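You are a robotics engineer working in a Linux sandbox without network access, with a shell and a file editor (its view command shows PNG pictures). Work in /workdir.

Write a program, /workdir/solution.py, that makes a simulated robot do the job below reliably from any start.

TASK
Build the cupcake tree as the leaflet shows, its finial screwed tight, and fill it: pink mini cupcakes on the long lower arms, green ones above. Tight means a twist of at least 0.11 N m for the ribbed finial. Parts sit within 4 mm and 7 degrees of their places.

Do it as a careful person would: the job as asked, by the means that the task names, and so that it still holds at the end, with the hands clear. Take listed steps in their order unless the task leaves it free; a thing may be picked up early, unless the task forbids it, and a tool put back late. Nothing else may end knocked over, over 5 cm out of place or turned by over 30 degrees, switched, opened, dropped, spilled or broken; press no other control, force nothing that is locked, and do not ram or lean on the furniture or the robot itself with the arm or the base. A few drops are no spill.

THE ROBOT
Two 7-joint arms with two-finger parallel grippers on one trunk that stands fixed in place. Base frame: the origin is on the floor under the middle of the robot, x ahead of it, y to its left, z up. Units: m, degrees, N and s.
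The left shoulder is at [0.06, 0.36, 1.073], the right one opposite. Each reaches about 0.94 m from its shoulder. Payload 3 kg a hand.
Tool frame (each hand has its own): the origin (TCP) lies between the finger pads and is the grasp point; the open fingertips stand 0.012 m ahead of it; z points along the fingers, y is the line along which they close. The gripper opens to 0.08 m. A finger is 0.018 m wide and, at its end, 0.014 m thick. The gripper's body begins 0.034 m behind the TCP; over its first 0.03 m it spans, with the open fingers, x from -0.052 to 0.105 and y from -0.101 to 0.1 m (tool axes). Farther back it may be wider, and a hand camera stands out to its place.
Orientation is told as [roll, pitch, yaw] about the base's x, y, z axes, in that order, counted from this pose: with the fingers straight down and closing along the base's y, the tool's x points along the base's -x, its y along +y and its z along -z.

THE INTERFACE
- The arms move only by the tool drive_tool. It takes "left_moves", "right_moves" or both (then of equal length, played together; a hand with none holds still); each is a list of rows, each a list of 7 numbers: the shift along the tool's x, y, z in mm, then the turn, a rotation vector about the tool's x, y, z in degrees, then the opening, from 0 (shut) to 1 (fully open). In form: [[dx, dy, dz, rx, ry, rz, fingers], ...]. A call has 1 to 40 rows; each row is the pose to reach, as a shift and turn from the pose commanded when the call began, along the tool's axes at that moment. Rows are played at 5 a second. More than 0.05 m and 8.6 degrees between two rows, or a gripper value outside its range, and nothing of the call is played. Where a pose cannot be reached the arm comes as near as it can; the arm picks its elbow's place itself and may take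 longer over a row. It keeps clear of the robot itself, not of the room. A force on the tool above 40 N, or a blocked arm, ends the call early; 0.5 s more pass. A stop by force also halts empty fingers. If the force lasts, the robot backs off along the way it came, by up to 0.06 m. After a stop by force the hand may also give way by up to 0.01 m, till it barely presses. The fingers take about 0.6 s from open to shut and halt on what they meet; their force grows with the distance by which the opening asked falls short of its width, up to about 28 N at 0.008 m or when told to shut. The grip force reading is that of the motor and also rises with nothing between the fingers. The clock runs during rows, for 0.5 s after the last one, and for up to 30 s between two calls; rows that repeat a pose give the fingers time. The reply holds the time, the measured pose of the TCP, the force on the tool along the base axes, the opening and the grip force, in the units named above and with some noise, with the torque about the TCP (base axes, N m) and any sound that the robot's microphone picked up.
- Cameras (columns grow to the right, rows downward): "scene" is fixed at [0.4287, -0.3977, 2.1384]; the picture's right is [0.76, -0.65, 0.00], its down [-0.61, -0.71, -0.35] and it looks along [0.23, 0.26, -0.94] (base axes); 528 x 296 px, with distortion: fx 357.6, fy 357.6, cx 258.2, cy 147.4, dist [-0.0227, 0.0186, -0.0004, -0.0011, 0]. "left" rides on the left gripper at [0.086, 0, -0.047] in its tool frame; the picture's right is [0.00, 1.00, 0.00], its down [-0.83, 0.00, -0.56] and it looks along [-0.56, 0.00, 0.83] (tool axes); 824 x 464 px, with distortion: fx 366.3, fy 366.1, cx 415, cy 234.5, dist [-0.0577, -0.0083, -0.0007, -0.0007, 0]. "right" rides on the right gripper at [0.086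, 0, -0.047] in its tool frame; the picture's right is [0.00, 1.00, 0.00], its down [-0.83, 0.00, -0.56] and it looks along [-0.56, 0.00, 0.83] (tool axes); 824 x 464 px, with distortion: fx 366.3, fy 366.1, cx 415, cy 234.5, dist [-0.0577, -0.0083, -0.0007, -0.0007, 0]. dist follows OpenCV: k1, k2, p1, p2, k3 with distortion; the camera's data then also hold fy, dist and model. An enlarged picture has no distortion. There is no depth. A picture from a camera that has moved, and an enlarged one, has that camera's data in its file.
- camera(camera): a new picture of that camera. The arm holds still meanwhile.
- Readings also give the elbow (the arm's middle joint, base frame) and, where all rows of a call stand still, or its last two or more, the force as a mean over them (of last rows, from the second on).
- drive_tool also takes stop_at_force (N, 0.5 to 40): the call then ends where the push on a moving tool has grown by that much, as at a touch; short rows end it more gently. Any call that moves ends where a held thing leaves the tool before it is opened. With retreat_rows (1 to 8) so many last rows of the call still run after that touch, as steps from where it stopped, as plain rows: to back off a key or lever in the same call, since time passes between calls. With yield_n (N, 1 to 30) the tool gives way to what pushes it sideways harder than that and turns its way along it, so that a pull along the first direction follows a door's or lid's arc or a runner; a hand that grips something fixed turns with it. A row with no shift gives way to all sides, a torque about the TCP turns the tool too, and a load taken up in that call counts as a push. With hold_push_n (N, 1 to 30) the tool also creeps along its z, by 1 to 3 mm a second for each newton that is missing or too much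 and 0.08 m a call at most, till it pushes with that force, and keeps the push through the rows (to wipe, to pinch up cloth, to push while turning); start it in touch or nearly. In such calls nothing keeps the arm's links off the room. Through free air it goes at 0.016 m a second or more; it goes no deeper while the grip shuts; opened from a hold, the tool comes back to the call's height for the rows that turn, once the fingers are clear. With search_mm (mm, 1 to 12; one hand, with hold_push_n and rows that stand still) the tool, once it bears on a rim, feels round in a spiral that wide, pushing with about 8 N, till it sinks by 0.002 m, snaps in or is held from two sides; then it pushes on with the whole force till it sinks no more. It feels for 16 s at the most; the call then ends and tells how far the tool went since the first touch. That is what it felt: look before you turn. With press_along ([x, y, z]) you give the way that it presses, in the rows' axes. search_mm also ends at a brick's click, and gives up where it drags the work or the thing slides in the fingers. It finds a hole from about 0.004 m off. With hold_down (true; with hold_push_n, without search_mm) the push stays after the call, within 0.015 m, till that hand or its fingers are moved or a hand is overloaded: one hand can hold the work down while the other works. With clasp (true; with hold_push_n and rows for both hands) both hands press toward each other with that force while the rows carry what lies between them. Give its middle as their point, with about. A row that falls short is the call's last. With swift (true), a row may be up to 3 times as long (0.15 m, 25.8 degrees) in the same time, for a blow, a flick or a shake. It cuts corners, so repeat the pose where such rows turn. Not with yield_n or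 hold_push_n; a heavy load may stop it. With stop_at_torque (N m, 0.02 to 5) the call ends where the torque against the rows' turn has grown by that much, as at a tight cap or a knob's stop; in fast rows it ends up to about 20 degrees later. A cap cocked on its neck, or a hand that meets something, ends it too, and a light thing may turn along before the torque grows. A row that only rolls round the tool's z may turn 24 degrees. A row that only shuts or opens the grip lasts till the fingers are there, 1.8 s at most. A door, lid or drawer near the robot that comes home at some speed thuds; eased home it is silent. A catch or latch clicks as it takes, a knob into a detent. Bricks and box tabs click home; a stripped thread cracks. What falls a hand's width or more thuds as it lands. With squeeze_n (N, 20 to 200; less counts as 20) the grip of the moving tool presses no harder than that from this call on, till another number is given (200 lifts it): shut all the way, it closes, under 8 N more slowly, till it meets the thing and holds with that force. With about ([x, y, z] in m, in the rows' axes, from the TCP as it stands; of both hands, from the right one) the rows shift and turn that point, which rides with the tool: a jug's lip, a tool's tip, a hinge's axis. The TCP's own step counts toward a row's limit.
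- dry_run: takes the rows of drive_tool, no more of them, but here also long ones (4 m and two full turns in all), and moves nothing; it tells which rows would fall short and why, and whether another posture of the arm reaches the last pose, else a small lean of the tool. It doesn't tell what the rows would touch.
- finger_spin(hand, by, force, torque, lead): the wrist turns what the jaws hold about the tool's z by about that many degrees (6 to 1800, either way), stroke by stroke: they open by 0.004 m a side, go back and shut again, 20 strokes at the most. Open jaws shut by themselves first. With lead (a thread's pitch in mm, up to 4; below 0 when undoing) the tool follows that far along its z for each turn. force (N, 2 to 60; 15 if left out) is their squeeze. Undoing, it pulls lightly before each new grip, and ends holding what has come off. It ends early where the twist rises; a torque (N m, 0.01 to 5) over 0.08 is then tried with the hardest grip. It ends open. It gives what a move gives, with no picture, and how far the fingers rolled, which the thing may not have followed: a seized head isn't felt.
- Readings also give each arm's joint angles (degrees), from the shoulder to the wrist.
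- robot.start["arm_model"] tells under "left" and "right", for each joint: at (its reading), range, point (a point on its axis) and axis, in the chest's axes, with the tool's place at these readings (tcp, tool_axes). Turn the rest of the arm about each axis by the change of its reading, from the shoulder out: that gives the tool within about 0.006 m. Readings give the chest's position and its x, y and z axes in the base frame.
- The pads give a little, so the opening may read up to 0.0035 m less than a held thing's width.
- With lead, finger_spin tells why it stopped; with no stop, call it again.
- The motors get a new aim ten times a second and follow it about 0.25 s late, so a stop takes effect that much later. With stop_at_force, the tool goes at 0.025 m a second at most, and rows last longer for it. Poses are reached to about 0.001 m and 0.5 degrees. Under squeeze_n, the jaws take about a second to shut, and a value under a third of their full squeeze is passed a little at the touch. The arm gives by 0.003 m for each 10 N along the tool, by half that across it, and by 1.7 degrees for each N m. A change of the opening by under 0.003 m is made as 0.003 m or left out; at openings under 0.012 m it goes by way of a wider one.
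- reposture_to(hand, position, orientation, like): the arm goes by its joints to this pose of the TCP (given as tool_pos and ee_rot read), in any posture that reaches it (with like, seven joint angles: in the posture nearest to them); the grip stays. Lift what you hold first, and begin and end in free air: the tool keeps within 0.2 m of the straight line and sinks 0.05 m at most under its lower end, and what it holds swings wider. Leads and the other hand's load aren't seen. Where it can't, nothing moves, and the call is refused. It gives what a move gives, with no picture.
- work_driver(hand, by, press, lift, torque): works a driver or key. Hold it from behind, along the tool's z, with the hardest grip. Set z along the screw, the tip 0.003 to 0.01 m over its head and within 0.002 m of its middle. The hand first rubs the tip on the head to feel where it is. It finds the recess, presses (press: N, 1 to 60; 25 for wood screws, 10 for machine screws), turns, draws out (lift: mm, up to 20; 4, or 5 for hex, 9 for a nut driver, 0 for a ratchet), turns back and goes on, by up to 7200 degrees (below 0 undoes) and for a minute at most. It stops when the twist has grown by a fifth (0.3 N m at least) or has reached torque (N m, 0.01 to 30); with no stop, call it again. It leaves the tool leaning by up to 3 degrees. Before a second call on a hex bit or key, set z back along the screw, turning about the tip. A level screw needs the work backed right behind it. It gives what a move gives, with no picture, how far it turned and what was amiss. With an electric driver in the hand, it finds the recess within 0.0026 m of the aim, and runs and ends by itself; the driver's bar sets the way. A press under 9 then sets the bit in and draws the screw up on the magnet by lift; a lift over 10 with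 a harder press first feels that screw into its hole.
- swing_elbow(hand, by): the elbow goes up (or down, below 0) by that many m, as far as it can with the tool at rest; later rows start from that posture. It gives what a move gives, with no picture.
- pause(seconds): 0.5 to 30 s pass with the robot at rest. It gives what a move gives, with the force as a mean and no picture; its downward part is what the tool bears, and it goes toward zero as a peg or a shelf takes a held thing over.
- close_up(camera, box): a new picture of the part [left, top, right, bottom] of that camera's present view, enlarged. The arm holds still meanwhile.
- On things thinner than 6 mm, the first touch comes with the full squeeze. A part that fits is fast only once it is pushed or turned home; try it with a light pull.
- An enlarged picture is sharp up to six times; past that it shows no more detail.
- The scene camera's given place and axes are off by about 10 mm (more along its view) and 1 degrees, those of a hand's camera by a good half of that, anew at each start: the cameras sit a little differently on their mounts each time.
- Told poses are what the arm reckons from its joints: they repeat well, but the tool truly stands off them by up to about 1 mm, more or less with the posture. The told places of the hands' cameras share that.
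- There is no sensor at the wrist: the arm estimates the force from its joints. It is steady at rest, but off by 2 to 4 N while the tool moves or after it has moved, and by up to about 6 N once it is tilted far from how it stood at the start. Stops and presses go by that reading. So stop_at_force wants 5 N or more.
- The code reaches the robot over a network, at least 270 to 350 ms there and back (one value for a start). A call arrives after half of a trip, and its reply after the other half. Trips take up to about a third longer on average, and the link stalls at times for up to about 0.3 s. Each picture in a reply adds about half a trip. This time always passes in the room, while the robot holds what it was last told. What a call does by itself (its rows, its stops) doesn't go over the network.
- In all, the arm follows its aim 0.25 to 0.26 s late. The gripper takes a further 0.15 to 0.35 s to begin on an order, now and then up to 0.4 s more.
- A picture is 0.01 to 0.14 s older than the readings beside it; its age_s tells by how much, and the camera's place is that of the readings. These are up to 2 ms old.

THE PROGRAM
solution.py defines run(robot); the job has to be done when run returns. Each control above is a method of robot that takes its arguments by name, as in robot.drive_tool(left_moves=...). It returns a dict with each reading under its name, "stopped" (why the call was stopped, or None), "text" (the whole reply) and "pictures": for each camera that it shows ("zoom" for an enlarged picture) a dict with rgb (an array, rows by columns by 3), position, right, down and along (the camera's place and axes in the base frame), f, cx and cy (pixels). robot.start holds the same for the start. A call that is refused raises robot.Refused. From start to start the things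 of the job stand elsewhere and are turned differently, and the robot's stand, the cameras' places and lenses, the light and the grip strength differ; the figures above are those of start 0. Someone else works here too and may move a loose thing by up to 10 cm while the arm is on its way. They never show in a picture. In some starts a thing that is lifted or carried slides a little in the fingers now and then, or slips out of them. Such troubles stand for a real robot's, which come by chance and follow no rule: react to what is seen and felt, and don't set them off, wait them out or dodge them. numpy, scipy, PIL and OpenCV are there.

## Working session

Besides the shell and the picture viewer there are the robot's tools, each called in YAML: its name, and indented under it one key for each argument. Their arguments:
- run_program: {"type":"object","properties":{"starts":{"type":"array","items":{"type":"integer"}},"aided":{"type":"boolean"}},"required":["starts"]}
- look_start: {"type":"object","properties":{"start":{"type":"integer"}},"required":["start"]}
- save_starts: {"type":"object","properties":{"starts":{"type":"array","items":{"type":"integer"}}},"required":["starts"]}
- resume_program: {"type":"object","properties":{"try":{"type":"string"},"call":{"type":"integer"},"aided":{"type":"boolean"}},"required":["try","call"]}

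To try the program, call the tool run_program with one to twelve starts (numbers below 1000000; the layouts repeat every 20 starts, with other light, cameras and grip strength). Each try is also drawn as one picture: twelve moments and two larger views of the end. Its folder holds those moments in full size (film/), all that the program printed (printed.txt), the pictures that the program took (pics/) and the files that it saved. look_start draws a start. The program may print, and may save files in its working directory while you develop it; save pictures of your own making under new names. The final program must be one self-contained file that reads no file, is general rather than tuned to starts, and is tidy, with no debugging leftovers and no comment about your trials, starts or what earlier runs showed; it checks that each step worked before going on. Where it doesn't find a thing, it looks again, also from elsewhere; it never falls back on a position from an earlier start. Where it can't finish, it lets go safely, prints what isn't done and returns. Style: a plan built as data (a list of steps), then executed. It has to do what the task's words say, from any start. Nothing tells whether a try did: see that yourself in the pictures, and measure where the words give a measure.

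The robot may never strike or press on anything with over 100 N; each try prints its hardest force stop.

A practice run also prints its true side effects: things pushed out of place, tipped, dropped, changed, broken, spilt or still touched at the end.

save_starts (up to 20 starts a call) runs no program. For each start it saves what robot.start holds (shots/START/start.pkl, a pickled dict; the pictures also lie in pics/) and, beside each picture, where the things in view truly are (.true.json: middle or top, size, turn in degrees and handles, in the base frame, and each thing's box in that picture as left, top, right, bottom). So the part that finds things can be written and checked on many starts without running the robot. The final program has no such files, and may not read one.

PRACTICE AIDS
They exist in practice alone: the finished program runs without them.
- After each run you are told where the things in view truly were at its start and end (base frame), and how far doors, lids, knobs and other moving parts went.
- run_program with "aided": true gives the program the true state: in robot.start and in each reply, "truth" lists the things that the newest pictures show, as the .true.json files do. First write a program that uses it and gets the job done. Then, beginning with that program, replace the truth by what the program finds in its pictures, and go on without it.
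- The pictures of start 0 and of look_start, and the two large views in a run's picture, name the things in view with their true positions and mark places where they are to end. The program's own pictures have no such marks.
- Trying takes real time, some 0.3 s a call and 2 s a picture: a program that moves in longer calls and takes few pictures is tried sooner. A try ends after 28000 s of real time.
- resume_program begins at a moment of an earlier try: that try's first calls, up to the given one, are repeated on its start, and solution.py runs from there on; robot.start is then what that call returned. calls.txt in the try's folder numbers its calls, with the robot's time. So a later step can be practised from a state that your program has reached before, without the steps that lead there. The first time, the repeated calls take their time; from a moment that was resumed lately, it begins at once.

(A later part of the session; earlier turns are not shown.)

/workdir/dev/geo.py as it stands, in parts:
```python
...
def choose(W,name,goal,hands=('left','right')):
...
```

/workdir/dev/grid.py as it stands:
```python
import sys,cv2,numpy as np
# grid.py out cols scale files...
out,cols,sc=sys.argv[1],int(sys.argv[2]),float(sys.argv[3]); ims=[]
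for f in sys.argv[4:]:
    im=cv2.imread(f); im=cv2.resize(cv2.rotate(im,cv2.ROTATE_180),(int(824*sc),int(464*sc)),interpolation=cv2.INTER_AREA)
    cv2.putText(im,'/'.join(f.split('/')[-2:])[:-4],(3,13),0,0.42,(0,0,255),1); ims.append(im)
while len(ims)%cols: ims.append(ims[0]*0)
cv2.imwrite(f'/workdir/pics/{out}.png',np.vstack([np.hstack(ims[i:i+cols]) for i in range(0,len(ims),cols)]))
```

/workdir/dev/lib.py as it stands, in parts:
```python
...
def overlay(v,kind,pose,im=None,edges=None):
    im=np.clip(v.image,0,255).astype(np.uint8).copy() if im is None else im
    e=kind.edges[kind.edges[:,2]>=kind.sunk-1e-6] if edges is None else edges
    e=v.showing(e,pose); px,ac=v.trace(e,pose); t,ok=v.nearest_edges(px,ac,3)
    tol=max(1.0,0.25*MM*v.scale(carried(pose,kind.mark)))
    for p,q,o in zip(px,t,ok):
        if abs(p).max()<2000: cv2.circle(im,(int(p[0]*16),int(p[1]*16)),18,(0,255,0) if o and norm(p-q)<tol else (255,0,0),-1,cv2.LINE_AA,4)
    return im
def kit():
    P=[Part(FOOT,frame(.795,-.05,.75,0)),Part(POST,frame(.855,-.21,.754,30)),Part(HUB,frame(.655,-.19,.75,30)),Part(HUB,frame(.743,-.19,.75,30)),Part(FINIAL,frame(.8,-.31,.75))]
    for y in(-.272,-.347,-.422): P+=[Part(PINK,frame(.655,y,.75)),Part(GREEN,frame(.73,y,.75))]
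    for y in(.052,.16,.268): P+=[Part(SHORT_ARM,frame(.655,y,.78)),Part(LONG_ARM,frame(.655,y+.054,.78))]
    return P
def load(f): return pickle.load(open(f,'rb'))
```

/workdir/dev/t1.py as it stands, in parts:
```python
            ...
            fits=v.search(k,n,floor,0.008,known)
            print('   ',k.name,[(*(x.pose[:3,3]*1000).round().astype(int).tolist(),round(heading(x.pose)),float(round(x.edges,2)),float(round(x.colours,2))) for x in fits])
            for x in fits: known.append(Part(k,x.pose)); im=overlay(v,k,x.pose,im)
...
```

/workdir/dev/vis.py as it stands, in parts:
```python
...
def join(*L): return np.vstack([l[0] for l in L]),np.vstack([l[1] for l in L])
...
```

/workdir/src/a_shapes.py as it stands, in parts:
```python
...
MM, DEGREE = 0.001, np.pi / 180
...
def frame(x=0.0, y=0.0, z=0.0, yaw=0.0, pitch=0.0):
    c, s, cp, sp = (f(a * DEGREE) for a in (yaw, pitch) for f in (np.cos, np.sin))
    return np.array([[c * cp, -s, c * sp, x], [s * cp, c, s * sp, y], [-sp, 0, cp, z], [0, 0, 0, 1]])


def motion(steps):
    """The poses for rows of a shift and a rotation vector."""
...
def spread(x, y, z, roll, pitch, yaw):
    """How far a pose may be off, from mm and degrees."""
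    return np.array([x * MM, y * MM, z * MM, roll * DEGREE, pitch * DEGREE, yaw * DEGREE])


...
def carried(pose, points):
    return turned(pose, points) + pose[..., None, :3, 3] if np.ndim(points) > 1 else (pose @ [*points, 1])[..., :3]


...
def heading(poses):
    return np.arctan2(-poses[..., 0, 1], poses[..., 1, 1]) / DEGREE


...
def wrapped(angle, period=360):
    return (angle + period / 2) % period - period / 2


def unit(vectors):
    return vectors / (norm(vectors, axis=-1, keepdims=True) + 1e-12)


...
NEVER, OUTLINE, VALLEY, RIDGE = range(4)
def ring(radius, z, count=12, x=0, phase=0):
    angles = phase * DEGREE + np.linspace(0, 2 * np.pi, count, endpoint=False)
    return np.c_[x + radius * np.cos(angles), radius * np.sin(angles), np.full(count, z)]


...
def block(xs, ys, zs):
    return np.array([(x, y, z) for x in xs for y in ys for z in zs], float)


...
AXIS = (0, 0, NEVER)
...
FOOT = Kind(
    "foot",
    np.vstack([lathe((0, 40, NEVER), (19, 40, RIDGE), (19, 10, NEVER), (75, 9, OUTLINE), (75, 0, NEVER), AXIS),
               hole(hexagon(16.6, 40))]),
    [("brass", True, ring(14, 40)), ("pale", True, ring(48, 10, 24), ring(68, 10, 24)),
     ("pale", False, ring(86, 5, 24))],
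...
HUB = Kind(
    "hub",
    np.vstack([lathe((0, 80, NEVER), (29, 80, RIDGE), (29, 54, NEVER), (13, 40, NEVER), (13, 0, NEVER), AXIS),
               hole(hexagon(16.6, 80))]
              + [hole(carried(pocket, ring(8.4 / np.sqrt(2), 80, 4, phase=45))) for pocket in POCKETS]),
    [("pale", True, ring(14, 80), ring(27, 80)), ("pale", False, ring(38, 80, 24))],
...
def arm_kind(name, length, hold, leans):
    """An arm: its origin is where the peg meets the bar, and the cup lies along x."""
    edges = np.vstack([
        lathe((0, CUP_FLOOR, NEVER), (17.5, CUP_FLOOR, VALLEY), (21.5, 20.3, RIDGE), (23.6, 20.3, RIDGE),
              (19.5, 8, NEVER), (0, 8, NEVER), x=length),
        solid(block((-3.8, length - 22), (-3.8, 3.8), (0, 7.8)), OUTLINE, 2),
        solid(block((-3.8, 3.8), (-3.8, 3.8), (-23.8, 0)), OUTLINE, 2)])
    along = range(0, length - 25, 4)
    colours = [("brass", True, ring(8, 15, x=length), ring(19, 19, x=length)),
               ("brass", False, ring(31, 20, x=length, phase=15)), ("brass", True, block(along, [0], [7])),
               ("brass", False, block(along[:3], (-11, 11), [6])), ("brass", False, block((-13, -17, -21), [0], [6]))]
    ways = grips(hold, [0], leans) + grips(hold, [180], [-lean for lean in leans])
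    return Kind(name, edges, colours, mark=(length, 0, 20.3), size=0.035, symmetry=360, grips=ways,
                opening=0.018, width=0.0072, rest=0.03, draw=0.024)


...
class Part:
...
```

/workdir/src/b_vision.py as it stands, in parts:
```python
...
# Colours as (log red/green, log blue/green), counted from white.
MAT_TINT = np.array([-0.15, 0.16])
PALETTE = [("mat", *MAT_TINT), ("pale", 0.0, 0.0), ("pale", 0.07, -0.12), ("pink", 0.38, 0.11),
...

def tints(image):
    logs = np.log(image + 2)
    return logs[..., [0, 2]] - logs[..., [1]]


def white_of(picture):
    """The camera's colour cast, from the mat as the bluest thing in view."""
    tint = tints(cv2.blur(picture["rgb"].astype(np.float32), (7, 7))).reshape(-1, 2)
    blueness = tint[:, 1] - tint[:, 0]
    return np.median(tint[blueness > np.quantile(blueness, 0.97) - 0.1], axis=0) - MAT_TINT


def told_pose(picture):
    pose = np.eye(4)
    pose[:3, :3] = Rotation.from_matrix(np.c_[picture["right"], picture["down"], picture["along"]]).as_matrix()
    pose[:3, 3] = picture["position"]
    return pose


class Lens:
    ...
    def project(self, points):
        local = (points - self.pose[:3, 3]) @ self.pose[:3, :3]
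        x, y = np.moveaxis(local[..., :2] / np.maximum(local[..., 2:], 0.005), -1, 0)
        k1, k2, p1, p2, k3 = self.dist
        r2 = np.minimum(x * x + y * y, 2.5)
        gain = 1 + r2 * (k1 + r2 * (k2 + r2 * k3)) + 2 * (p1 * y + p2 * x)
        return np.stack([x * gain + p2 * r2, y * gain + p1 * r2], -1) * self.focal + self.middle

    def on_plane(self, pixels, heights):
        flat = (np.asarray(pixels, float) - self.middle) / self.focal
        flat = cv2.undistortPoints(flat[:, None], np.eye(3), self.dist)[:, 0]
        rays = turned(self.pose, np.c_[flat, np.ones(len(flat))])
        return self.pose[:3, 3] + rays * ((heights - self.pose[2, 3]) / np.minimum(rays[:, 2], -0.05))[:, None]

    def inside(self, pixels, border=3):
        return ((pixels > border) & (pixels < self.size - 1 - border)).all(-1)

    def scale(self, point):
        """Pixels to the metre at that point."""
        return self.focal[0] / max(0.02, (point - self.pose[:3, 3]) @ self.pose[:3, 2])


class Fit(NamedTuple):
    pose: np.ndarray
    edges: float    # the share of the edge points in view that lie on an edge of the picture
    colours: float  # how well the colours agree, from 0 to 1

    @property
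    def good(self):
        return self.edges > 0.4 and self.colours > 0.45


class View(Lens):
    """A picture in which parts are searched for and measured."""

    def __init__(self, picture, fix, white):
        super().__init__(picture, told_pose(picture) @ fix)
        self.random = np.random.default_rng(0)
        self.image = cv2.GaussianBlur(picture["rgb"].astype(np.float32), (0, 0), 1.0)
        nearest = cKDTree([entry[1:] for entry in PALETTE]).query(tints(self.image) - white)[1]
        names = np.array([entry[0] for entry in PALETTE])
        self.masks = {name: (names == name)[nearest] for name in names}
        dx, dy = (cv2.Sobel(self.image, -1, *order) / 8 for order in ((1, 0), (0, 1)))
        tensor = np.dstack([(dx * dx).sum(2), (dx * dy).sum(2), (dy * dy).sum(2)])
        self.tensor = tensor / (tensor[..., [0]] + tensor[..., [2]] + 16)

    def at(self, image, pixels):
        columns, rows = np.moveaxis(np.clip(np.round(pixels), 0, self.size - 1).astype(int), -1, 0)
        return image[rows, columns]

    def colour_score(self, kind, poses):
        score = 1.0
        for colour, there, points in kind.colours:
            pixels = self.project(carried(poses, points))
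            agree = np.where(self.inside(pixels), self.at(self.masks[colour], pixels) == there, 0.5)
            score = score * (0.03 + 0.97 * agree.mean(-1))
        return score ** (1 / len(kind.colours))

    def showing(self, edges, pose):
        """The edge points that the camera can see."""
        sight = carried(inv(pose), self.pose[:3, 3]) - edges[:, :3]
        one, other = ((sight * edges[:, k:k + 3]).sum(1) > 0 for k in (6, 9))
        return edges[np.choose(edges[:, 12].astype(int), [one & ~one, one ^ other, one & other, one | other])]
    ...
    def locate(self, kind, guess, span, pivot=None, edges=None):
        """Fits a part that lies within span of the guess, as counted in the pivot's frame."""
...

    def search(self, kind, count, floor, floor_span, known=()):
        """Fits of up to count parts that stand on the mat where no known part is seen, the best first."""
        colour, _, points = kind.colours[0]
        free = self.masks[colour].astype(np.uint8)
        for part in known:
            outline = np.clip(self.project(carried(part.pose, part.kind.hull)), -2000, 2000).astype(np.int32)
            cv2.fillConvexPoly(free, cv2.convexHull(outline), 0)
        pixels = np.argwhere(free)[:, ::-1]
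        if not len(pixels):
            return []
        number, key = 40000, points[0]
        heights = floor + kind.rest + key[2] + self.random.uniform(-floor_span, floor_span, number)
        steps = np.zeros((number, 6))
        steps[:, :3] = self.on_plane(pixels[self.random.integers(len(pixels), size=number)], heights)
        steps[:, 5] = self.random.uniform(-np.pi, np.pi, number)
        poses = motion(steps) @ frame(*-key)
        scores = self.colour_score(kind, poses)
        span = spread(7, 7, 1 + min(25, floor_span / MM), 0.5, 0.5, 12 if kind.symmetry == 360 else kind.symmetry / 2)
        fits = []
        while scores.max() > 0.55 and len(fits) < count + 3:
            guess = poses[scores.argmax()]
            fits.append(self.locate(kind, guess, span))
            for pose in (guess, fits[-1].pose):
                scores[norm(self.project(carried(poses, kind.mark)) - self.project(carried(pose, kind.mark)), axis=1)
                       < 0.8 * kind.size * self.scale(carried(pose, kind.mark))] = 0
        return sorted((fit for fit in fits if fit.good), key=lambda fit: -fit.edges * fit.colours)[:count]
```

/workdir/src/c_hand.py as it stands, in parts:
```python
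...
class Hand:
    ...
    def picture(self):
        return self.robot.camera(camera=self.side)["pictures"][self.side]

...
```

```bash
cd /workdir; python3 - <<'E'
s=open('src/b_vision.py').read()
a=s.index('MAT_TINT ='); b=s.index('def tints')
s=s[:a]+'''MAT_TINT = np.array([-0.14, 0.15])
PALETTE = [("mat", *MAT_TINT), ("pale", 0.0, 0.0), ("pale", 0.04, -0.08), ("pink", 0.39, 0.11),
           ("green", -0.19, -0.46), ("wood", 0.13, -0.26), ("wood", 0.19, -0.36), ("paper", 0.32, -0.17),
           ("brass", 0.22, -0.62), ("brass", 0.08, -0.5), ("brass", 0.0, -0.36), ("brass", 0.4, -1.0)]


'''+s[b:]
a=s.index('    def search(')
s=s[:a]+'''    def search(self, kind, count, floor, floor_span, known=()):
        """Fits of about count parts that stand on the mat where no known part is seen."""
        colour, _, points = kind.colours[0]
        free = self.masks[colour].astype(np.uint8)
        for part in known:
            outline = np.clip(self.project(carried(part.pose, part.kind.hull)), -2000, 2000).astype(np.int32)
            cv2.fillConvexPoly(free, cv2.convexHull(outline), 0)
        pixels = np.argwhere(free)[:, ::-1]
        if not len(pixels):
            return []
        number, key = 20000, points[0]
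        heights = floor + kind.rest + key[2] + self.random.uniform(-floor_span, floor_span, number)
        steps = np.zeros((number, 6))
        steps[:, :3] = self.on_plane(pixels[self.random.integers(len(pixels), size=number)], heights)
        steps[:, 5] = self.random.uniform(-np.pi, np.pi, number)
        poses = motion(steps) @ frame(*-key)
        marks = self.project(carried(poses, kind.mark))
        scores = self.colour_score(kind, poses) * self.inside(marks, 20)
        span = spread(7, 7, min(25, floor_span / MM), 0.5, 0.5, 12 if kind.symmetry == 360 else kind.symmetry / 2)
        fits = []
        while scores.max() > 0.6 and len(fits) < count + 3:
            guess = poses[scores.argmax()]
            fits.append(self.locate(kind, guess, span))
            for pose in (guess, fits[-1].pose):
                scores[self.apart(marks, carried(pose, kind.mark)) < 0.02] = 0
        return [fit for fit in fits if fit.good]


def take_stock(views, floor, floor_span, known=()):
    """The parts of the kit that the views show, besides the known ones."""
    missing = {kind: count - sum(part.kind is kind for part in known) for kind, count in KIT.items()}
    sightings = [(Part(kind, fit.pose), fit, view) for view in views for kind, count in missing.items() if count
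                 for fit in view.search(kind, count, floor, floor_span, known)]
    sightings.sort(key=lambda sighting: -sighting[1].edges * sighting[1].colours ** 2
                   * sighting[2].scale(sighting[0].mark) / norm(sighting[2].pose[:3, 3] - sighting[0].mark))
    found = []
    for part, _, view in sightings:
        if missing[part.kind] and all(view.apart(view.project(other.mark), part.mark) > 0.025 for other in found):
            found.append(part)
            missing[part.kind] -= 1
    return found


'''
s=s.replace('''        return self.focal[0] / max(0.02, (point - self.pose[:3, 3]) @ self.pose[:3, 2])
''','''        return self.focal[0] / max(0.02, (point - self.pose[:3, 3]) @ self.pose[:3, 2])

    def apart(self, pixels, point):
        """How far beside the point the pixels' rays pass."""
        return norm(pixels - self.project(point), axis=-1) / self.scale(point)
''')
open('src/b_vision.py','w').write(s)
E
cat > dev/t3.py <<'E'
from lib import *
K=kit()
for i in map(int,sys.argv[1:]):
    t=time.time(); P=[load(f'../runs/012_start{i}/{n}.pkl') for n in('look_left','look_right')]
    V=[View(p,np.eye(4),white_of(p)) for p in P]
    f=[x for v in V for x in v.search(FOOT,1,0.78,0.15)]; print(i,'floor',[(x.pose[:3,3].round(3).tolist(),round(x.edges,2),round(x.colours,2)) for x in f])
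    floor=max(f,key=lambda x:x.edges*x.colours).pose[2,3]
    F=take_stock(V,floor,0.01); o=[]
    for k in K:
        c=[p for p in F if p.kind is k.kind]
        if not c: o.append(k.kind.name+' NONE'); continue
        p=min(c,key=lambda p:norm(p.mark-k.mark)); e=(p.mark-k.mark)*1000; y=wrapped(heading(p.pose)-heading(k.pose),k.kind.symmetry)
        o.append('%s%s %d,%d,%d,%d'%('!!' if norm(e[:2])>20 or abs(y)>10 else '',k.kind.name[:3],*e,y))
    print('   ',len(F),' | '.join(o),'%.1fs'%(time.time()-t))
    for v,n in zip(V,'lr'):
        im=None
        for p in F: im=overlay(v,p.kind,p.pose,im)
        cv2.imwrite(f'../pics/s{i}{n}.png',im[...,::-1])
E
cd dev; python3 t3.py 2 3 4 5 > /tmp/a & python3 t3.py 6 7 8 9 > /tmp/b; wait; cat /tmp/a /tmp/b
```

```text
2 floor [([0.793, -0.057, 0.742], np.float64(0.92), np.float64(0.94)), ([0.829, -0.096, 0.694], np.float64(0.42), np.float64(0.63)), ([0.709, 0.156, 0.73], np.float64(0.44), np.float64(0.64)), ([0.794, -0.054, 0.743], np.float64(0.95), np.float64(1.0)), ([0.812, -0.043, 0.718], np.float64(0.66), np.float64(1.0))]
    17 !!foo -2,-4,-5,-13 | pos 6,-3,-13,-3 | hub 1,-4,-5,0 | hub 0,-3,-5,0 | fin 0,-2,-2,-6 | pin 6,-8,-14,1 | gre 10,-8,-14,1 | pin 0,-2,4,2 | gre 4,-6,-9,-2 | pin 1,-2,3,0 | gre 2,-4,-2,1 | sho -2,-4,-6,0 | lon -3,-5,-6,0 | sho -5,-1,-3,1 | lon -5,-1,-1,0 | sho -2,0,-7,-1 | lon -2,0,-5,0 11.8s
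3 floor [([0.773, -0.03, 0.772], np.float64(0.45), np.float64(0.93)), ([0.829, -0.087, 0.698], np.float64(0.48), np.float64(0.72)), ([0.679, 0.255, 0.812], np.float64(0.46), np.float64(0.7)), ([0.725, 0.154, 0.708], np.float64(0.41), np.float64(0.64)), ([0.803, -0.051, 0.738], np.float64(0.95), np.float64(1.0)), ([0.682, 0.101, 0.808], np.float64(0.61), np.float64(0.64))]
    17 !!foo -3,-7,2,-20 | pos 12,-5,-16,0 | hub 1,-3,-3,0 | hub 2,-4,-4,0 | fin 2,-5,-5,3 | pin 4,-6,-10,-1 | gre 12,-9,-16,2 | pin 6,-12,-14,0 | gre 3,-6,-8,-1 | pin -3,2,9,-2 | gre 1,-7,-6,0 | !!sho 6,106,-18,1 | lon 3,-1,-6,0 | sho 6,-1,-18,1 | lon 1,0,-6,0 | sho 2,0,-8,0 | !!lon 1,-108,-6,0 11.9s
4 floor [([0.801, -0.061, 0.744], np.float64(0.97), np.float64(0.95)), ([0.732, 0.147, 0.705], np.float64(0.43), np.float64(0.64)), ([0.78, -0.058, 0.773], np.float64(0.79), np.float64(1.0))]
    17 foo 0,1,1,5 | pos 14,0,-12,-3 | hub 0,0,1,0 | hub 0,0,3,0 | fin 3,0,0,6 | pin 3,-1,-3,1 | gre -1,1,7,0 | pin 1,-1,0,0 | gre 0,1,6,0 | pin -3,6,15,0 | gre 0,-1,1,0 | sho 0,3,0,0 | lon 7,-8,-8,0 | sho 7,-7,-10,0 | lon 10,-6,-13,0 | sho 4,-6,0,-1 | lon 10,-4,-11,-1 12.0s
5 floor [([0.782, -0.031, 0.766], np.float64(0.71), np.float64(0.92)), ([0.801, -0.05, 0.74], np.float64(0.87), np.float64(0.91)), ([0.672, 0.257, 0.825], np.float64(0.57), np.float64(0.67)), ([0.714, 0.162, 0.727], np.float64(0.44), np.float64(0.65)), ([0.775, -0.058, 0.776], np.float64(0.75), np.float64(1.0)), ([0.719, 0.218, 0.726], np.float64(0.44), np.float64(0.59)), ([0.688, 0.104, 0.853], np.float64(0.46), np.float64(0.62))]
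    17 !!foo -10,-1,13,18 | pos 9,2,-12,0 | hub -2,1,0,0 | hub -2,2,1,0 | fin 6,0,-11,-4 | pin 1,0,-7,1 | gre 6,-1,-9,-1 | pin -2,3,4,1 | gre -6,6,9,0 | pin -4,6,8,0 | gre 0,0,-2,-1 | sho -3,4,3,0 | lon -2,5,3,0 | sho 1,3,-7,0 | lon 4,4,-12,0 | sho 0,4,-5,0 | lon 2,6,-7,0 13.1s
6 floor [([0.8, -0.055, 0.743], np.float64(0.96), np.float64(0.99)), ([0.827, -0.081, 0.71], np.float64(0.54), np.float64(0.84)), ([0.716, 0.157, 0.731], np.float64(0.46), np.float64(0.62)), ([0.801, -0.049, 0.747], np.float64(0.97), np.float64(1.0))]
    17 foo -1,-3,7,0 | pos 7,-2,-4,-3 | hub 1,0,2,0 | hub 1,-1,2,0 | fin -2,0,-5,6 | pin 2,-1,1,2 | gre 0,0,5,-1 | pin 0,0,5,-1 | gre -2,1,9,0 | pin -1,2,10,1 | gre -4,5,14,-1 | sho 3,0,0,0 | lon 3,0,1,0 | sho 0,0,4,0 | lon 1,0,-1,0 | sho 3,0,-6,0 | lon 0,0,1,0 11.7s
7 floor [([0.789, -0.044, 0.755], np.float64(0.8), np.float64(0.93)), ([0.694, 0.255, 0.779], np.float64(0.41), np.float64(0.6)), ([0.729, 0.151, 0.703], np.float64(0.44), np.float64(0.64)), ([0.689, 0.068, 0.79], np.float64(0.43), np.float64(0.6)), ([0.773, -0.038, 0.758], np.float64(0.91), np.float64(1.0)), ([0.677, 0.146, 0.784], np.float64(0.42), np.float64(0.65)), ([0.732, 0.177, 0.629], np.float64(0.4), np.float64(0.63))]
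    17 !!foo -25,9,13,24 | !!pos -16,16,0,-5 | hub -11,14,-1,0 | !!hub -13,15,0,0 | !!fin -14,18,1,-5 | pin -10,14,-2,0 | !!gre -21,20,21,-1 | !!pin -11,18,7,-1 | !!gre -11,17,0,-1 | !!pin -14,27,21,-1 | !!gre -19,28,19,-2 | !!sho -18,11,5,0 | !!lon -16,16,0,0 | sho 0,-2,-2,0 | lon 1,-3,-7,0 | sho 0,-4,-2,0 | lon 0,-5,-2,0 11.6s
8 floor [([0.804, -0.058, 0.744], np.float64(0.89), np.float64(0.98)), ([0.813, -0.068, 0.732], np.float64(0.69), np.float64(0.97)), ([0.703, 0.27, 0.761], np.float64(0.44), np.float64(0.68)), ([0.681, 0.168, 0.815], np.float64(0.41), np.float64(0.62)), ([0.79, -0.044, 0.76], np.float64(0.95), np.float64(1.0))]
    17 !!foo -10,2,17,15 | pos 3,3,0,0 | hub -8,4,13,0 | hub -9,3,14,0 | fin -6,2,8,2 | pin -6,2,8,0 | gre -14,7,24,-1 | pin -11,8,21,2 | gre -9,4,12,-1 | !!pin -14,14,28,0 | gre -14,10,22,-1 | sho -7,5,15,0 | lon 2,0,0,1 | sho -2,1,10,0 | lon 0,0,4,0 | sho -2,0,11,0 | lon 0,0,6,0 11.6s
9 floor [([0.801, -0.059, 0.742], np.float64(0.95), np.float64(0.98)), ([0.823, -0.08, 0.715], np.float64(0.6), np.float64(0.89)), ([0.785, -0.059, 0.762], np.float64(0.86), np.float64(1.0)), ([0.684, 0.107, 0.802], np.float64(0.51), np.float64(0.62)), ([0.816, -0.041, 0.722], np.float64(0.63), np.float64(1.0))]
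    17 !!foo -6,-7,7,12 | pos 11,-1,-13,-1 | hub 3,-2,-3,0 | hub 4,-2,-4,0 | fin 12,-5,-13,-2 | pin 7,-5,-10,0 | gre 12,-6,-13,1 | pin 3,-1,0,-1 | gre 3,-2,-1,0 | pin 2,2,7,0 | gre 0,3,9,0 | sho 1,-2,-4,0 | lon 3,-5,-4,0 | sho 4,-5,-7,0 | lon 2,-4,-2,0 | sho 3,-4,-4,0 | lon 8,-1,-10,-1 12.7s
```

```bash
cd /workdir; python3 dev/grid.py m1 2 1.1 pics/s3l.png pics/s3r.png pics/s7l.png pics/s7r.png
```

```text
(no output)
```

View /workdir/pics/m1.png

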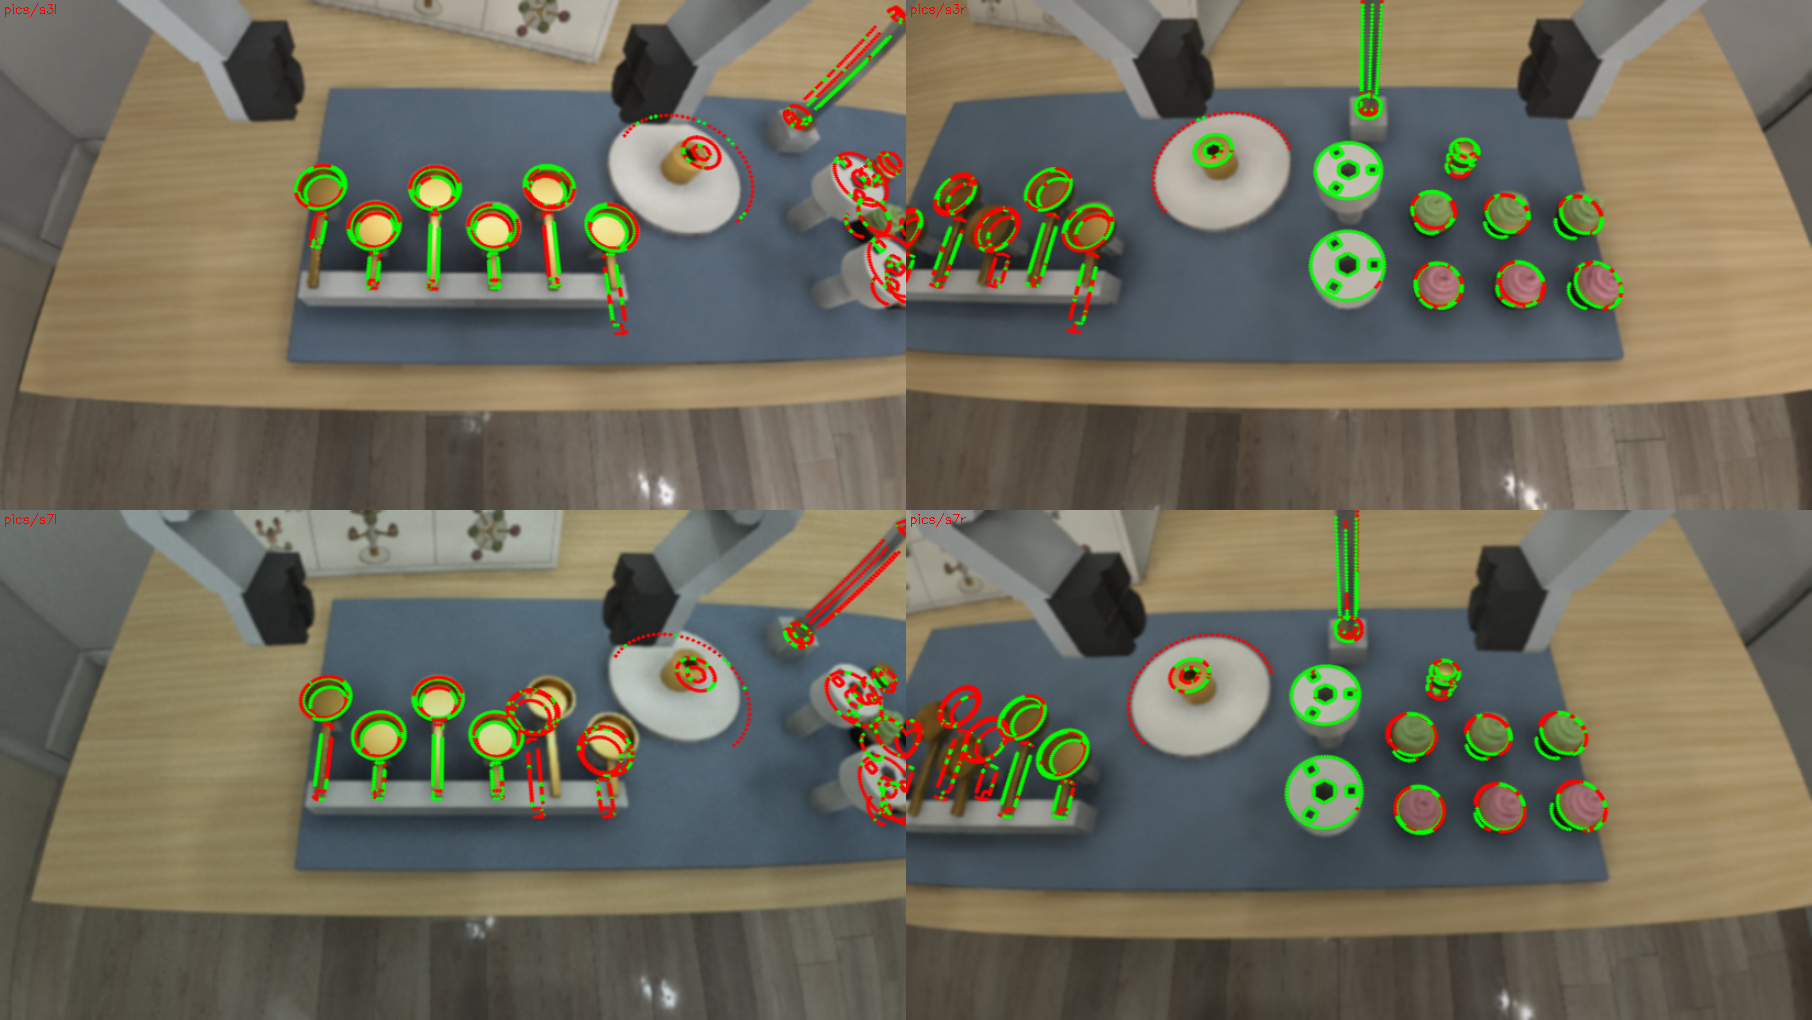

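```bash
cd /workdir; python3 - <<'E'
s=open('src/b_vision.py').read()
a=s.index('class Fit('); b=s.index('def take_stock')
s=s[:a]+'''class Fit(NamedTuple):
    pose: np.ndarray
    edges: float    # the share of the edge points in view that lie on an edge of the picture
    colours: float  # how well the colours agree, from 0 to 1

    @property
    def good(self):
        return self.edges > 0.35 and self.colours > 0.35


class View(Lens):
    """A picture in which parts are searched for and measured."""

    def __init__(self, picture, fix, white):
        super().__init__(picture, told_pose(picture) @ fix)
        self.random = np.random.default_rng(0)
        self.image = cv2.GaussianBlur(picture["rgb"].astype(np.float32), (0, 0), 1.0)
        tint = tints(self.image) - white.astype(np.float32)
        nearest = np.argmin([(tint[..., 0] - red) ** 2 + (tint[..., 1] - blue) ** 2 for _, red, blue in PALETTE], 0)
        names = np.array([entry[0] for entry in PALETTE])
        self.masks = {name: (names == name)[nearest] for name in names}
        dx, dy = (cv2.Sobel(self.image, -1, *order) / 8 for order in ((1, 0), (0, 1)))
        tensor = np.dstack([(dx * dx - dy * dy).sum(2), 2 * (dx * dy).sum(2)])
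        tensor /= (dx * dx + dy * dy).sum(2, keepdims=True) + 16
        self.tensors = [cv2.GaussianBlur(tensor, (0, 0), BLUR_STEP ** level) for level in range(8)]

    def at(self, image, pixels):
        columns, rows = np.moveaxis(np.clip(pixels + 0.5, 0, self.size - 1).astype(int), -1, 0)
        return image[rows, columns]

    def colour_scores(self, kind, poses):
        """For each of the kind's colours, the share of its points that agree."""
        scores = []
        for colour, there, points in kind.colours:
            pixels = self.project(carried(poses, points))
            scores.append(np.where(self.inside(pixels), self.at(self.masks[colour], pixels) == there, 0.6).mean(-1))
        return 0.03 + 0.97 * np.array(scores)

    def showing(self, edges, pose):
        """The edge points that the camera can see."""
        sight = carried(inv(pose), self.pose[:3, 3]) - edges[:, :3]
        one, other = ((sight * edges[:, k:k + 3]).sum(1) > 0 for k in (6, 9))
        return edges[np.choose(edges[:, 12].astype(int), [one & ~one, one ^ other, one & other, one | other])]

    def trace(self, edges, poses):
        """Where the edge points fall in the picture, and the directions across them."""
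        pixels = self.project(carried(poses, edges[:, :3]))
        along = unit(self.project(carried(poses, edges[:, :3] + 1e-4 * edges[:, 3:6])) - pixels)
        return pixels, along[..., ::-1] * (-1, 1)

    def edge_score(self, edges, poses, blur):
        pixels, across = self.trace(edges, poses)
        tensor = self.tensors[int(np.clip(np.log(blur) / np.log(BLUR_STEP), 0, len(self.tensors) - 1))]
        straight, slanted = np.moveaxis(self.at(tensor, pixels), -1, 0)
        x, y = np.moveaxis(across, -1, 0)
        strength = straight * (x * x - y * y) + 2 * slanted * x * y
        return (np.sqrt(np.maximum(strength, 0)) * self.inside(pixels)).mean(-1)

    def nearest_edges(self, pixels, across, reach):
        """The strongest edge within reach across each point, and its strength."""
        offsets = np.arange(-reach - 2, reach + 3)
        lines = pixels[:, None] + across[:, None] * offsets[:, None]
        profile = np.mean([cv2.remap(self.image, (lines + side * across[:, None, ::-1] * (-1, 1)).astype(np.float32),
                                     None, cv2.INTER_LINEAR, borderMode=cv2.BORDER_REPLICATE)
                           for side in (-3, -1.5, 0, 1.5, 3)], axis=0)
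        slope = norm(profile[:, 2:] - profile[:, :-2], axis=2) / 2
        before, here, after = slope[:, :-2], slope[:, 1:-1], slope[:, 2:]
        offsets = offsets[2:-2]
        peaks = here * (here >= before) * (here >= after)
        best = np.arange(len(pixels)), (peaks * np.exp(-2 * (offsets / reach) ** 2)).argmax(1)
        finer = 0.5 * (before - after)[best] / np.minimum((before + after - 2 * here)[best], -1e-6)
        strength = np.clip((peaks[best] - 1) / 3, 0, 1) * self.inside(pixels)
        return pixels + across * (offsets[best[1]] + np.clip(finer, -1, 1))[:, None], strength

    def locate(self, kind, guess, span, pivot=None, edges=None):
        """Fits a part that lies within span of the guess, as counted in the pivot's frame."""
        pivot = guess @ frame(*kind.mark) if pivot is None else pivot
        edges = kind.edges[kind.edges[:, 2] >= kind.sunk - 1e-6] if edges is None else edges
        scale = self.scale(carried(guess, kind.mark))

        def posed(shares):
            return pivot @ motion(shares * span) @ (inv(pivot) @ guess)

        coarse = self.showing(edges, guess)
        coarse = coarse[self.inside(self.project(carried(guess, coarse[:, :3])), -20)]
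        if len(coarse) < 20:
            return Fit(guess, 0.0, 0.0)
        coarse = coarse[self.random.permutation(len(coarse))[:120]]
        trials = self.random.uniform(-1, 1, (1200, 6)) * self.random.uniform(0.2, 1.2, (1200, 1))
        for level in range(8):
            poses = posed(trials)
            scores = self.edge_score(coarse, poses, 0.2 * span[:3].max() * scale * 0.7 ** level)
            scores *= (0.5 + self.colour_scores(kind, poses).mean(0)) * (1 - 0.02 * (trials ** 2).sum(1))
            best = trials[np.argsort(-scores)[:40]]
            one, two, three = best[self.random.integers(len(best), size=(3, 400))]
            trials = np.r_[best, one + 0.6 * (two - three) + self.random.normal(0, 0.12 * 0.6 ** level, one.shape)]

        shares = best[0]
        for reach in (8, 6, 4, 3):
            visible = self.showing(edges, posed(shares))
            pixels, across = self.trace(visible, posed(shares))
            targets, strength = self.nearest_edges(pixels, across, reach)

            def misfit(trial):
                return ((self.project(carried(posed(trial), visible[:, :3])) - targets) * across).sum(1)

            def cost(trial):
                errors = misfit(trial) / (reach / 4)
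                return np.r_[strength * np.sign(errors) * np.sqrt(np.log1p(errors ** 2)), 3 * trial]

            shares = least_squares(cost, shares, max_nfev=10).x
        on_edge = strength @ (abs(misfit(shares)) < max(1.0, 0.25 * MM * scale)) / max(30, self.inside(pixels).sum())
        return Fit(posed(shares), on_edge, self.colour_scores(kind, posed(shares))[0])

    def search(self, kind, count, floor, floor_span, known=()):
        """Fits of about count parts that stand on the mat where no known part is seen."""
        colour, _, points = kind.colours[0]
        free = self.masks[colour].astype(np.uint8)
        for part in known:
            outline = np.clip(self.project(carried(part.pose, part.kind.hull)), -2000, 2000).astype(np.int32)
            cv2.fillConvexPoly(free, cv2.convexHull(outline), 0)
        pixels = np.argwhere(free)[:, ::-1]
        if not len(pixels):
            return []
        number, key = 20000, points[0]
        heights = floor + kind.rest + key[2] + self.random.uniform(-floor_span, floor_span, number)
        steps = np.zeros((number, 6))
        steps[:, :3] = self.on_plane(pixels[self.random.integers(len(pixels), size=number)], heights)
        steps[:, 5] = self.random.uniform(-np.pi, np.pi, number)
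        poses = motion(steps) @ frame(*-key)
        marks = self.project(carried(poses, kind.mark))
        scores = self.colour_scores(kind, poses).prod(0) * self.inside(marks, 20)
        span = spread(7, 7, min(25, floor_span / MM), 0.5, 0.5, 12 if kind.symmetry == 360 else kind.symmetry / 2)
        fits = []
        while scores.max() > 0.2 and len(fits) < count + 2:
            guess = poses[scores.argmax()]
            fit = self.locate(kind, guess, span)
            fits.append(fit._replace(colours=self.colour_scores(kind, fit.pose).prod()))
            for pose in (guess, fit.pose):
                scores[self.apart(marks, carried(pose, kind.mark)) < 0.02] = 0
        return [fit for fit in fits if fit.good]


'''+s[b:]
s=s.replace("sighting[1].colours ** 2","sighting[1].colours")
s=s.replace('''("brass", 0.4, -1.0)]
''','''("brass", 0.4, -1.0)]
BLUR_STEP = 1.5
''')
open('src/b_vision.py','w').write(s)
s=open('src/a_shapes.py').read()
s=s.replace("(19, 10, NEVER), (75, 9, OUTLINE), (75, 0, NEVER), AXIS)","(19, 10, VALLEY), (75, 9, OUTLINE), (75, 0, OUTLINE), AXIS)")
s=s.replace('''    along = range(0, length - 25, 4)
    colours = [("brass", True, ring(8, 15, x=length), ring(19, 19, x=length)),
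               ("brass", False, ring(31, 20, x=length, phase=15)), ("brass", True, block(along, [0], [7])),
               ("brass", False, block(along[:3], (-11, 11), [6])), ("brass", False, block((-13, -17, -21), [0], [6]))]
''','''    colours = [("brass", True, ring(8, 15, x=length), ring(19, 19, x=length)),
               ("brass", False, ring(31, 20, x=length, phase=15), block((0, 8), (-11, 11), [6])),
               ("brass", True, block(range(2, 22, 4), [0], [6])), ("brass", False, block((-15, -19, -23), [0], [6]))]
''')
open('src/a_shapes.py','w').write(s)
s=open('dev/lib.py').read()
s=s.replace("if o and norm","if o>0.3 and norm")
open('dev/lib.py','w').write(s)
s=open('dev/t3.py').read()
s=s.replace("v.search(FOOT,1,","v.search(HUB,1,").replace("round(x.edges,2),round(x.colours,2)","float(round(x.edges,2)),float(round(x.colours,2))")
open('dev/t3.py','w').write(s)
E
cd dev; python3 t3.py 2 3 4 5 > /tmp/a & python3 t3.py 6 7 8 9 > /tmp/b; wait; cat /tmp/a /tmp/b
```

```text
2 floor [([0.64, 0.102, 0.901], 0.46, 0.77), ([0.698, -0.118, 0.802], 0.39, 0.6), ([0.833, -0.193, 0.688], 0.37, 0.6), ([0.656, -0.195, 0.745], 0.98, 0.96), ([0.643, -0.143, 0.899], 0.48, 0.88), ([0.742, -0.194, 0.747], 0.99, 0.72)]
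    17 foo 0,-2,-8,5 | pos 0,-11,-10,0 | hub 1,-4,-5,0 | hub 1,-3,-5,0 | fin 0,-2,-2,-6 | pin 3,-5,-5,0 | gre -5,0,11,0 | pin 2,-3,0,-2 | gre 6,-7,-12,-1 | !!pin 10,-21,-17,0 | gre 0,-2,0,-2 | sho -2,-4,-6,0 | lon -5,-1,-1,1 | sho -5,-1,-2,0 | lon -7,-1,2,0 | sho -6,-2,3,0 | lon -3,0,-3,0 9.2s
3 floor [([0.643, 0.102, 0.899], 0.44, 0.73), ([0.644, -0.143, 0.9], 0.49, 0.88), ([0.656, -0.194, 0.747], 0.98, 0.96), ([0.745, -0.194, 0.746], 1.0, 0.72)]
    17 !!foo 9,0,-13,-22 | pos 2,-4,-4,-2 | hub 1,-3,-3,0 | hub 0,-4,-2,0 | fin 2,-5,-4,-1 | pin 4,-6,-10,0 | gre 6,-6,-6,2 | pin 0,-1,4,2 | gre 1,-5,-4,-1 | pin -3,2,10,0 | gre -5,1,9,0 | sho 0,-1,-6,0 | lon -1,0,-3,0 | sho 0,0,-7,0 | lon 0,0,-2,0 | sho 2,0,-8,0 | lon 1,0,-4,0 9.8s
4 floor [([0.747, -0.2, 0.747], 1.0, 0.72), ([0.655, -0.19, 0.752], 0.98, 0.96), ([0.643, -0.142, 0.903], 0.49, 0.88), ([0.741, -0.189, 0.755], 1.0, 0.72)]
    16 !!foo 6,4,-5,16 | pos 1,0,1,0 | hub 0,0,2,0 | hub 0,0,3,0 | fin 2,0,0,-1 | pin 2,-1,-2,0 | gre -4,2,15,0 | pin 0,1,7,0 | gre 2,-1,0,-2 | pin -1,3,10,0 | gre 1,-2,0,1 | sho 3,-5,0,0 | lon 0,1,2,0 | sho 1,-5,3,0 | lon 4,-6,-4,0 | sho 3,-6,0,-1 | !!lon 4,-114,-4,0 9.9s
5 floor [([0.748, -0.191, 0.74], 0.99, 0.72), ([0.874, -0.231, 0.671], 0.35, 0.43), ([0.652, -0.188, 0.752], 0.99, 0.96), ([0.641, -0.141, 0.904], 0.51, 0.88), ([0.739, -0.188, 0.754], 1.0, 0.72)]
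    16 !!foo 2,6,-4,11 | pos 6,2,-9,0 | hub -2,1,1,0 | hub -3,2,2,0 | fin -10,6,0,-3 | pin 0,1,-3,1 | gre -10,5,19,-1 | pin -3,4,6,-2 | gre -1,2,0,1 | pin -7,14,21,-2 | gre -5,6,7,-1 | sho -4,2,5,0 | lon -5,1,6,0 | sho -1,4,0,0 | lon -1,4,-2,0 | sho -2,3,0,0 | !!lon -1,-103,-2,0 9.1s
6 floor [([0.643, 0.103, 0.901], 0.51, 0.81), ([0.656, -0.191, 0.752], 0.98, 0.92), ([0.643, -0.142, 0.903], 0.5, 0.92), ([0.742, -0.191, 0.756], 1.0, 0.72)]
    16 !!foo 9,2,-6,-12 | pos 9,-1,-6,0 | hub 1,0,1,0 | hub 0,-1,3,0 | fin 5,-3,-3,-1 | pin 3,-2,0,-1 | gre 9,-5,-5,0 | pin 0,0,5,0 | gre 1,-1,2,0 | pin -2,5,14,0 | gre -7,8,20,0 | sho 2,-1,3,0 | lon 1,-2,4,0 | sho 2,0,-4,1 | !!lon 4,0,-6,-68 | sho 0,0,3,0 | !!lon 4,-108,-6,-68 9.4s
7 floor [([0.644, 0.101, 0.898], 0.44, 0.77), ([0.854, -0.205, 0.672], 0.42, 0.67), ([0.636, -0.135, 0.901], 0.49, 0.92), ([0.731, -0.174, 0.748], 0.99, 0.72), ([0.643, -0.176, 0.748], 0.99, 0.96)]
    17 !!foo -7,22,-12,9 | pos -5,17,-12,1 | hub -11,14,-1,0 | hub -12,15,-2,0 | fin -7,15,-8,0 | pin -9,13,-4,2 | !!gre -12,16,4,-1 | !!pin -11,17,4,1 | gre -10,16,-1,1 | pin -10,15,0,0 | !!gre -14,21,8,-2 | !!sho -15,16,-1,0 | !!lon -14,20,-4,0 | sho 1,-3,-6,0 | lon 3,-3,-10,0 | sho 3,-3,-10,0 | lon 1,-4,-5,0 9.8s
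8 floor [([0.876, -0.239, 0.666], 0.36, 0.64), ([0.733, -0.169, 0.77], 0.66, 0.76), ([0.64, -0.14, 0.908], 0.51, 0.88), ([0.646, -0.186, 0.764], 0.97, 0.96), ([0.734, -0.186, 0.764], 1.0, 0.72)]
    16 !!foo -5,5,11,-25 | post NONE | hub -8,4,14,0 | hub -8,3,13,0 | fin -7,3,10,-2 | pin -5,2,5,0 | gre -15,7,27,0 | pin -10,8,20,1 | gre -9,4,12,2 | !!pin -14,15,30,0 | gre -10,3,12,2 | sho -8,3,16,0 | lon -3,2,12,0 | sho -2,1,10,1 | lon 0,0,6,0 | sho -3,0,13,0 | lon 0,1,5,0 9.8s
9 floor [([0.644, 0.101, 0.9], 0.5, 0.81), ([0.753, -0.208, 0.738], 0.96, 0.72), ([0.658, -0.193, 0.746], 0.99, 0.96), ([0.644, -0.143, 0.9], 0.49, 0.84), ([0.746, -0.192, 0.747], 1.0, 0.72)]
    16 !!foo 8,1,-12,16 | pos 2,-1,-2,-1 | hub 3,-2,-3,0 | hub 3,-2,-4,0 | fin 8,-3,-8,2 | pin 7,-5,-9,2 | gre -2,1,12,2 | pin 0,3,12,2 | gre 3,-1,-1,-2 | pin 2,2,6,2 | gre -3,7,15,-1 | sho 2,-1,-5,1 | lon 2,-4,-3,0 | sho 2,-4,-3,0 | lon 5,-4,-8,0 | sho 5,-3,-8,0 | !!lon 5,-112,-8,0 9.6s
```

```bash
cd /workdir/dev; cat >> lib.py <<'E'
def classes(v):
    C=dict(mat=(60,80,140),pale=(255,255,255),pink=(255,0,255),green=(0,255,0),wood=(120,70,30),paper=(255,0,0),brass=(255,220,0))
    im=np.zeros(v.image.shape,np.uint8)
    for k,m in v.masks.items(): im[m]=C[k]
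    return im
E
python3 - <<'E'
from lib import *
o=[]
for i,n,b in((4,'look_left',(380,130,620,350)),(9,'look_left',(380,130,620,350)),(8,'look_right',(280,244,520,464))):
    p=load(f'../runs/012_start{i}/{n}.pkl'); v=View(p,np.eye(4),white_of(p))
    o.append(np.vstack([cv2.resize(a[b[1]:b[3],b[0]:b[2]],None,fx=2.5,fy=2.5,interpolation=0) for a in(p['rgb'],classes(v))]))
cv2.imwrite('../pics/m1.png',np.hstack(o)[...,::-1])
E
```

```text
(no output)
```

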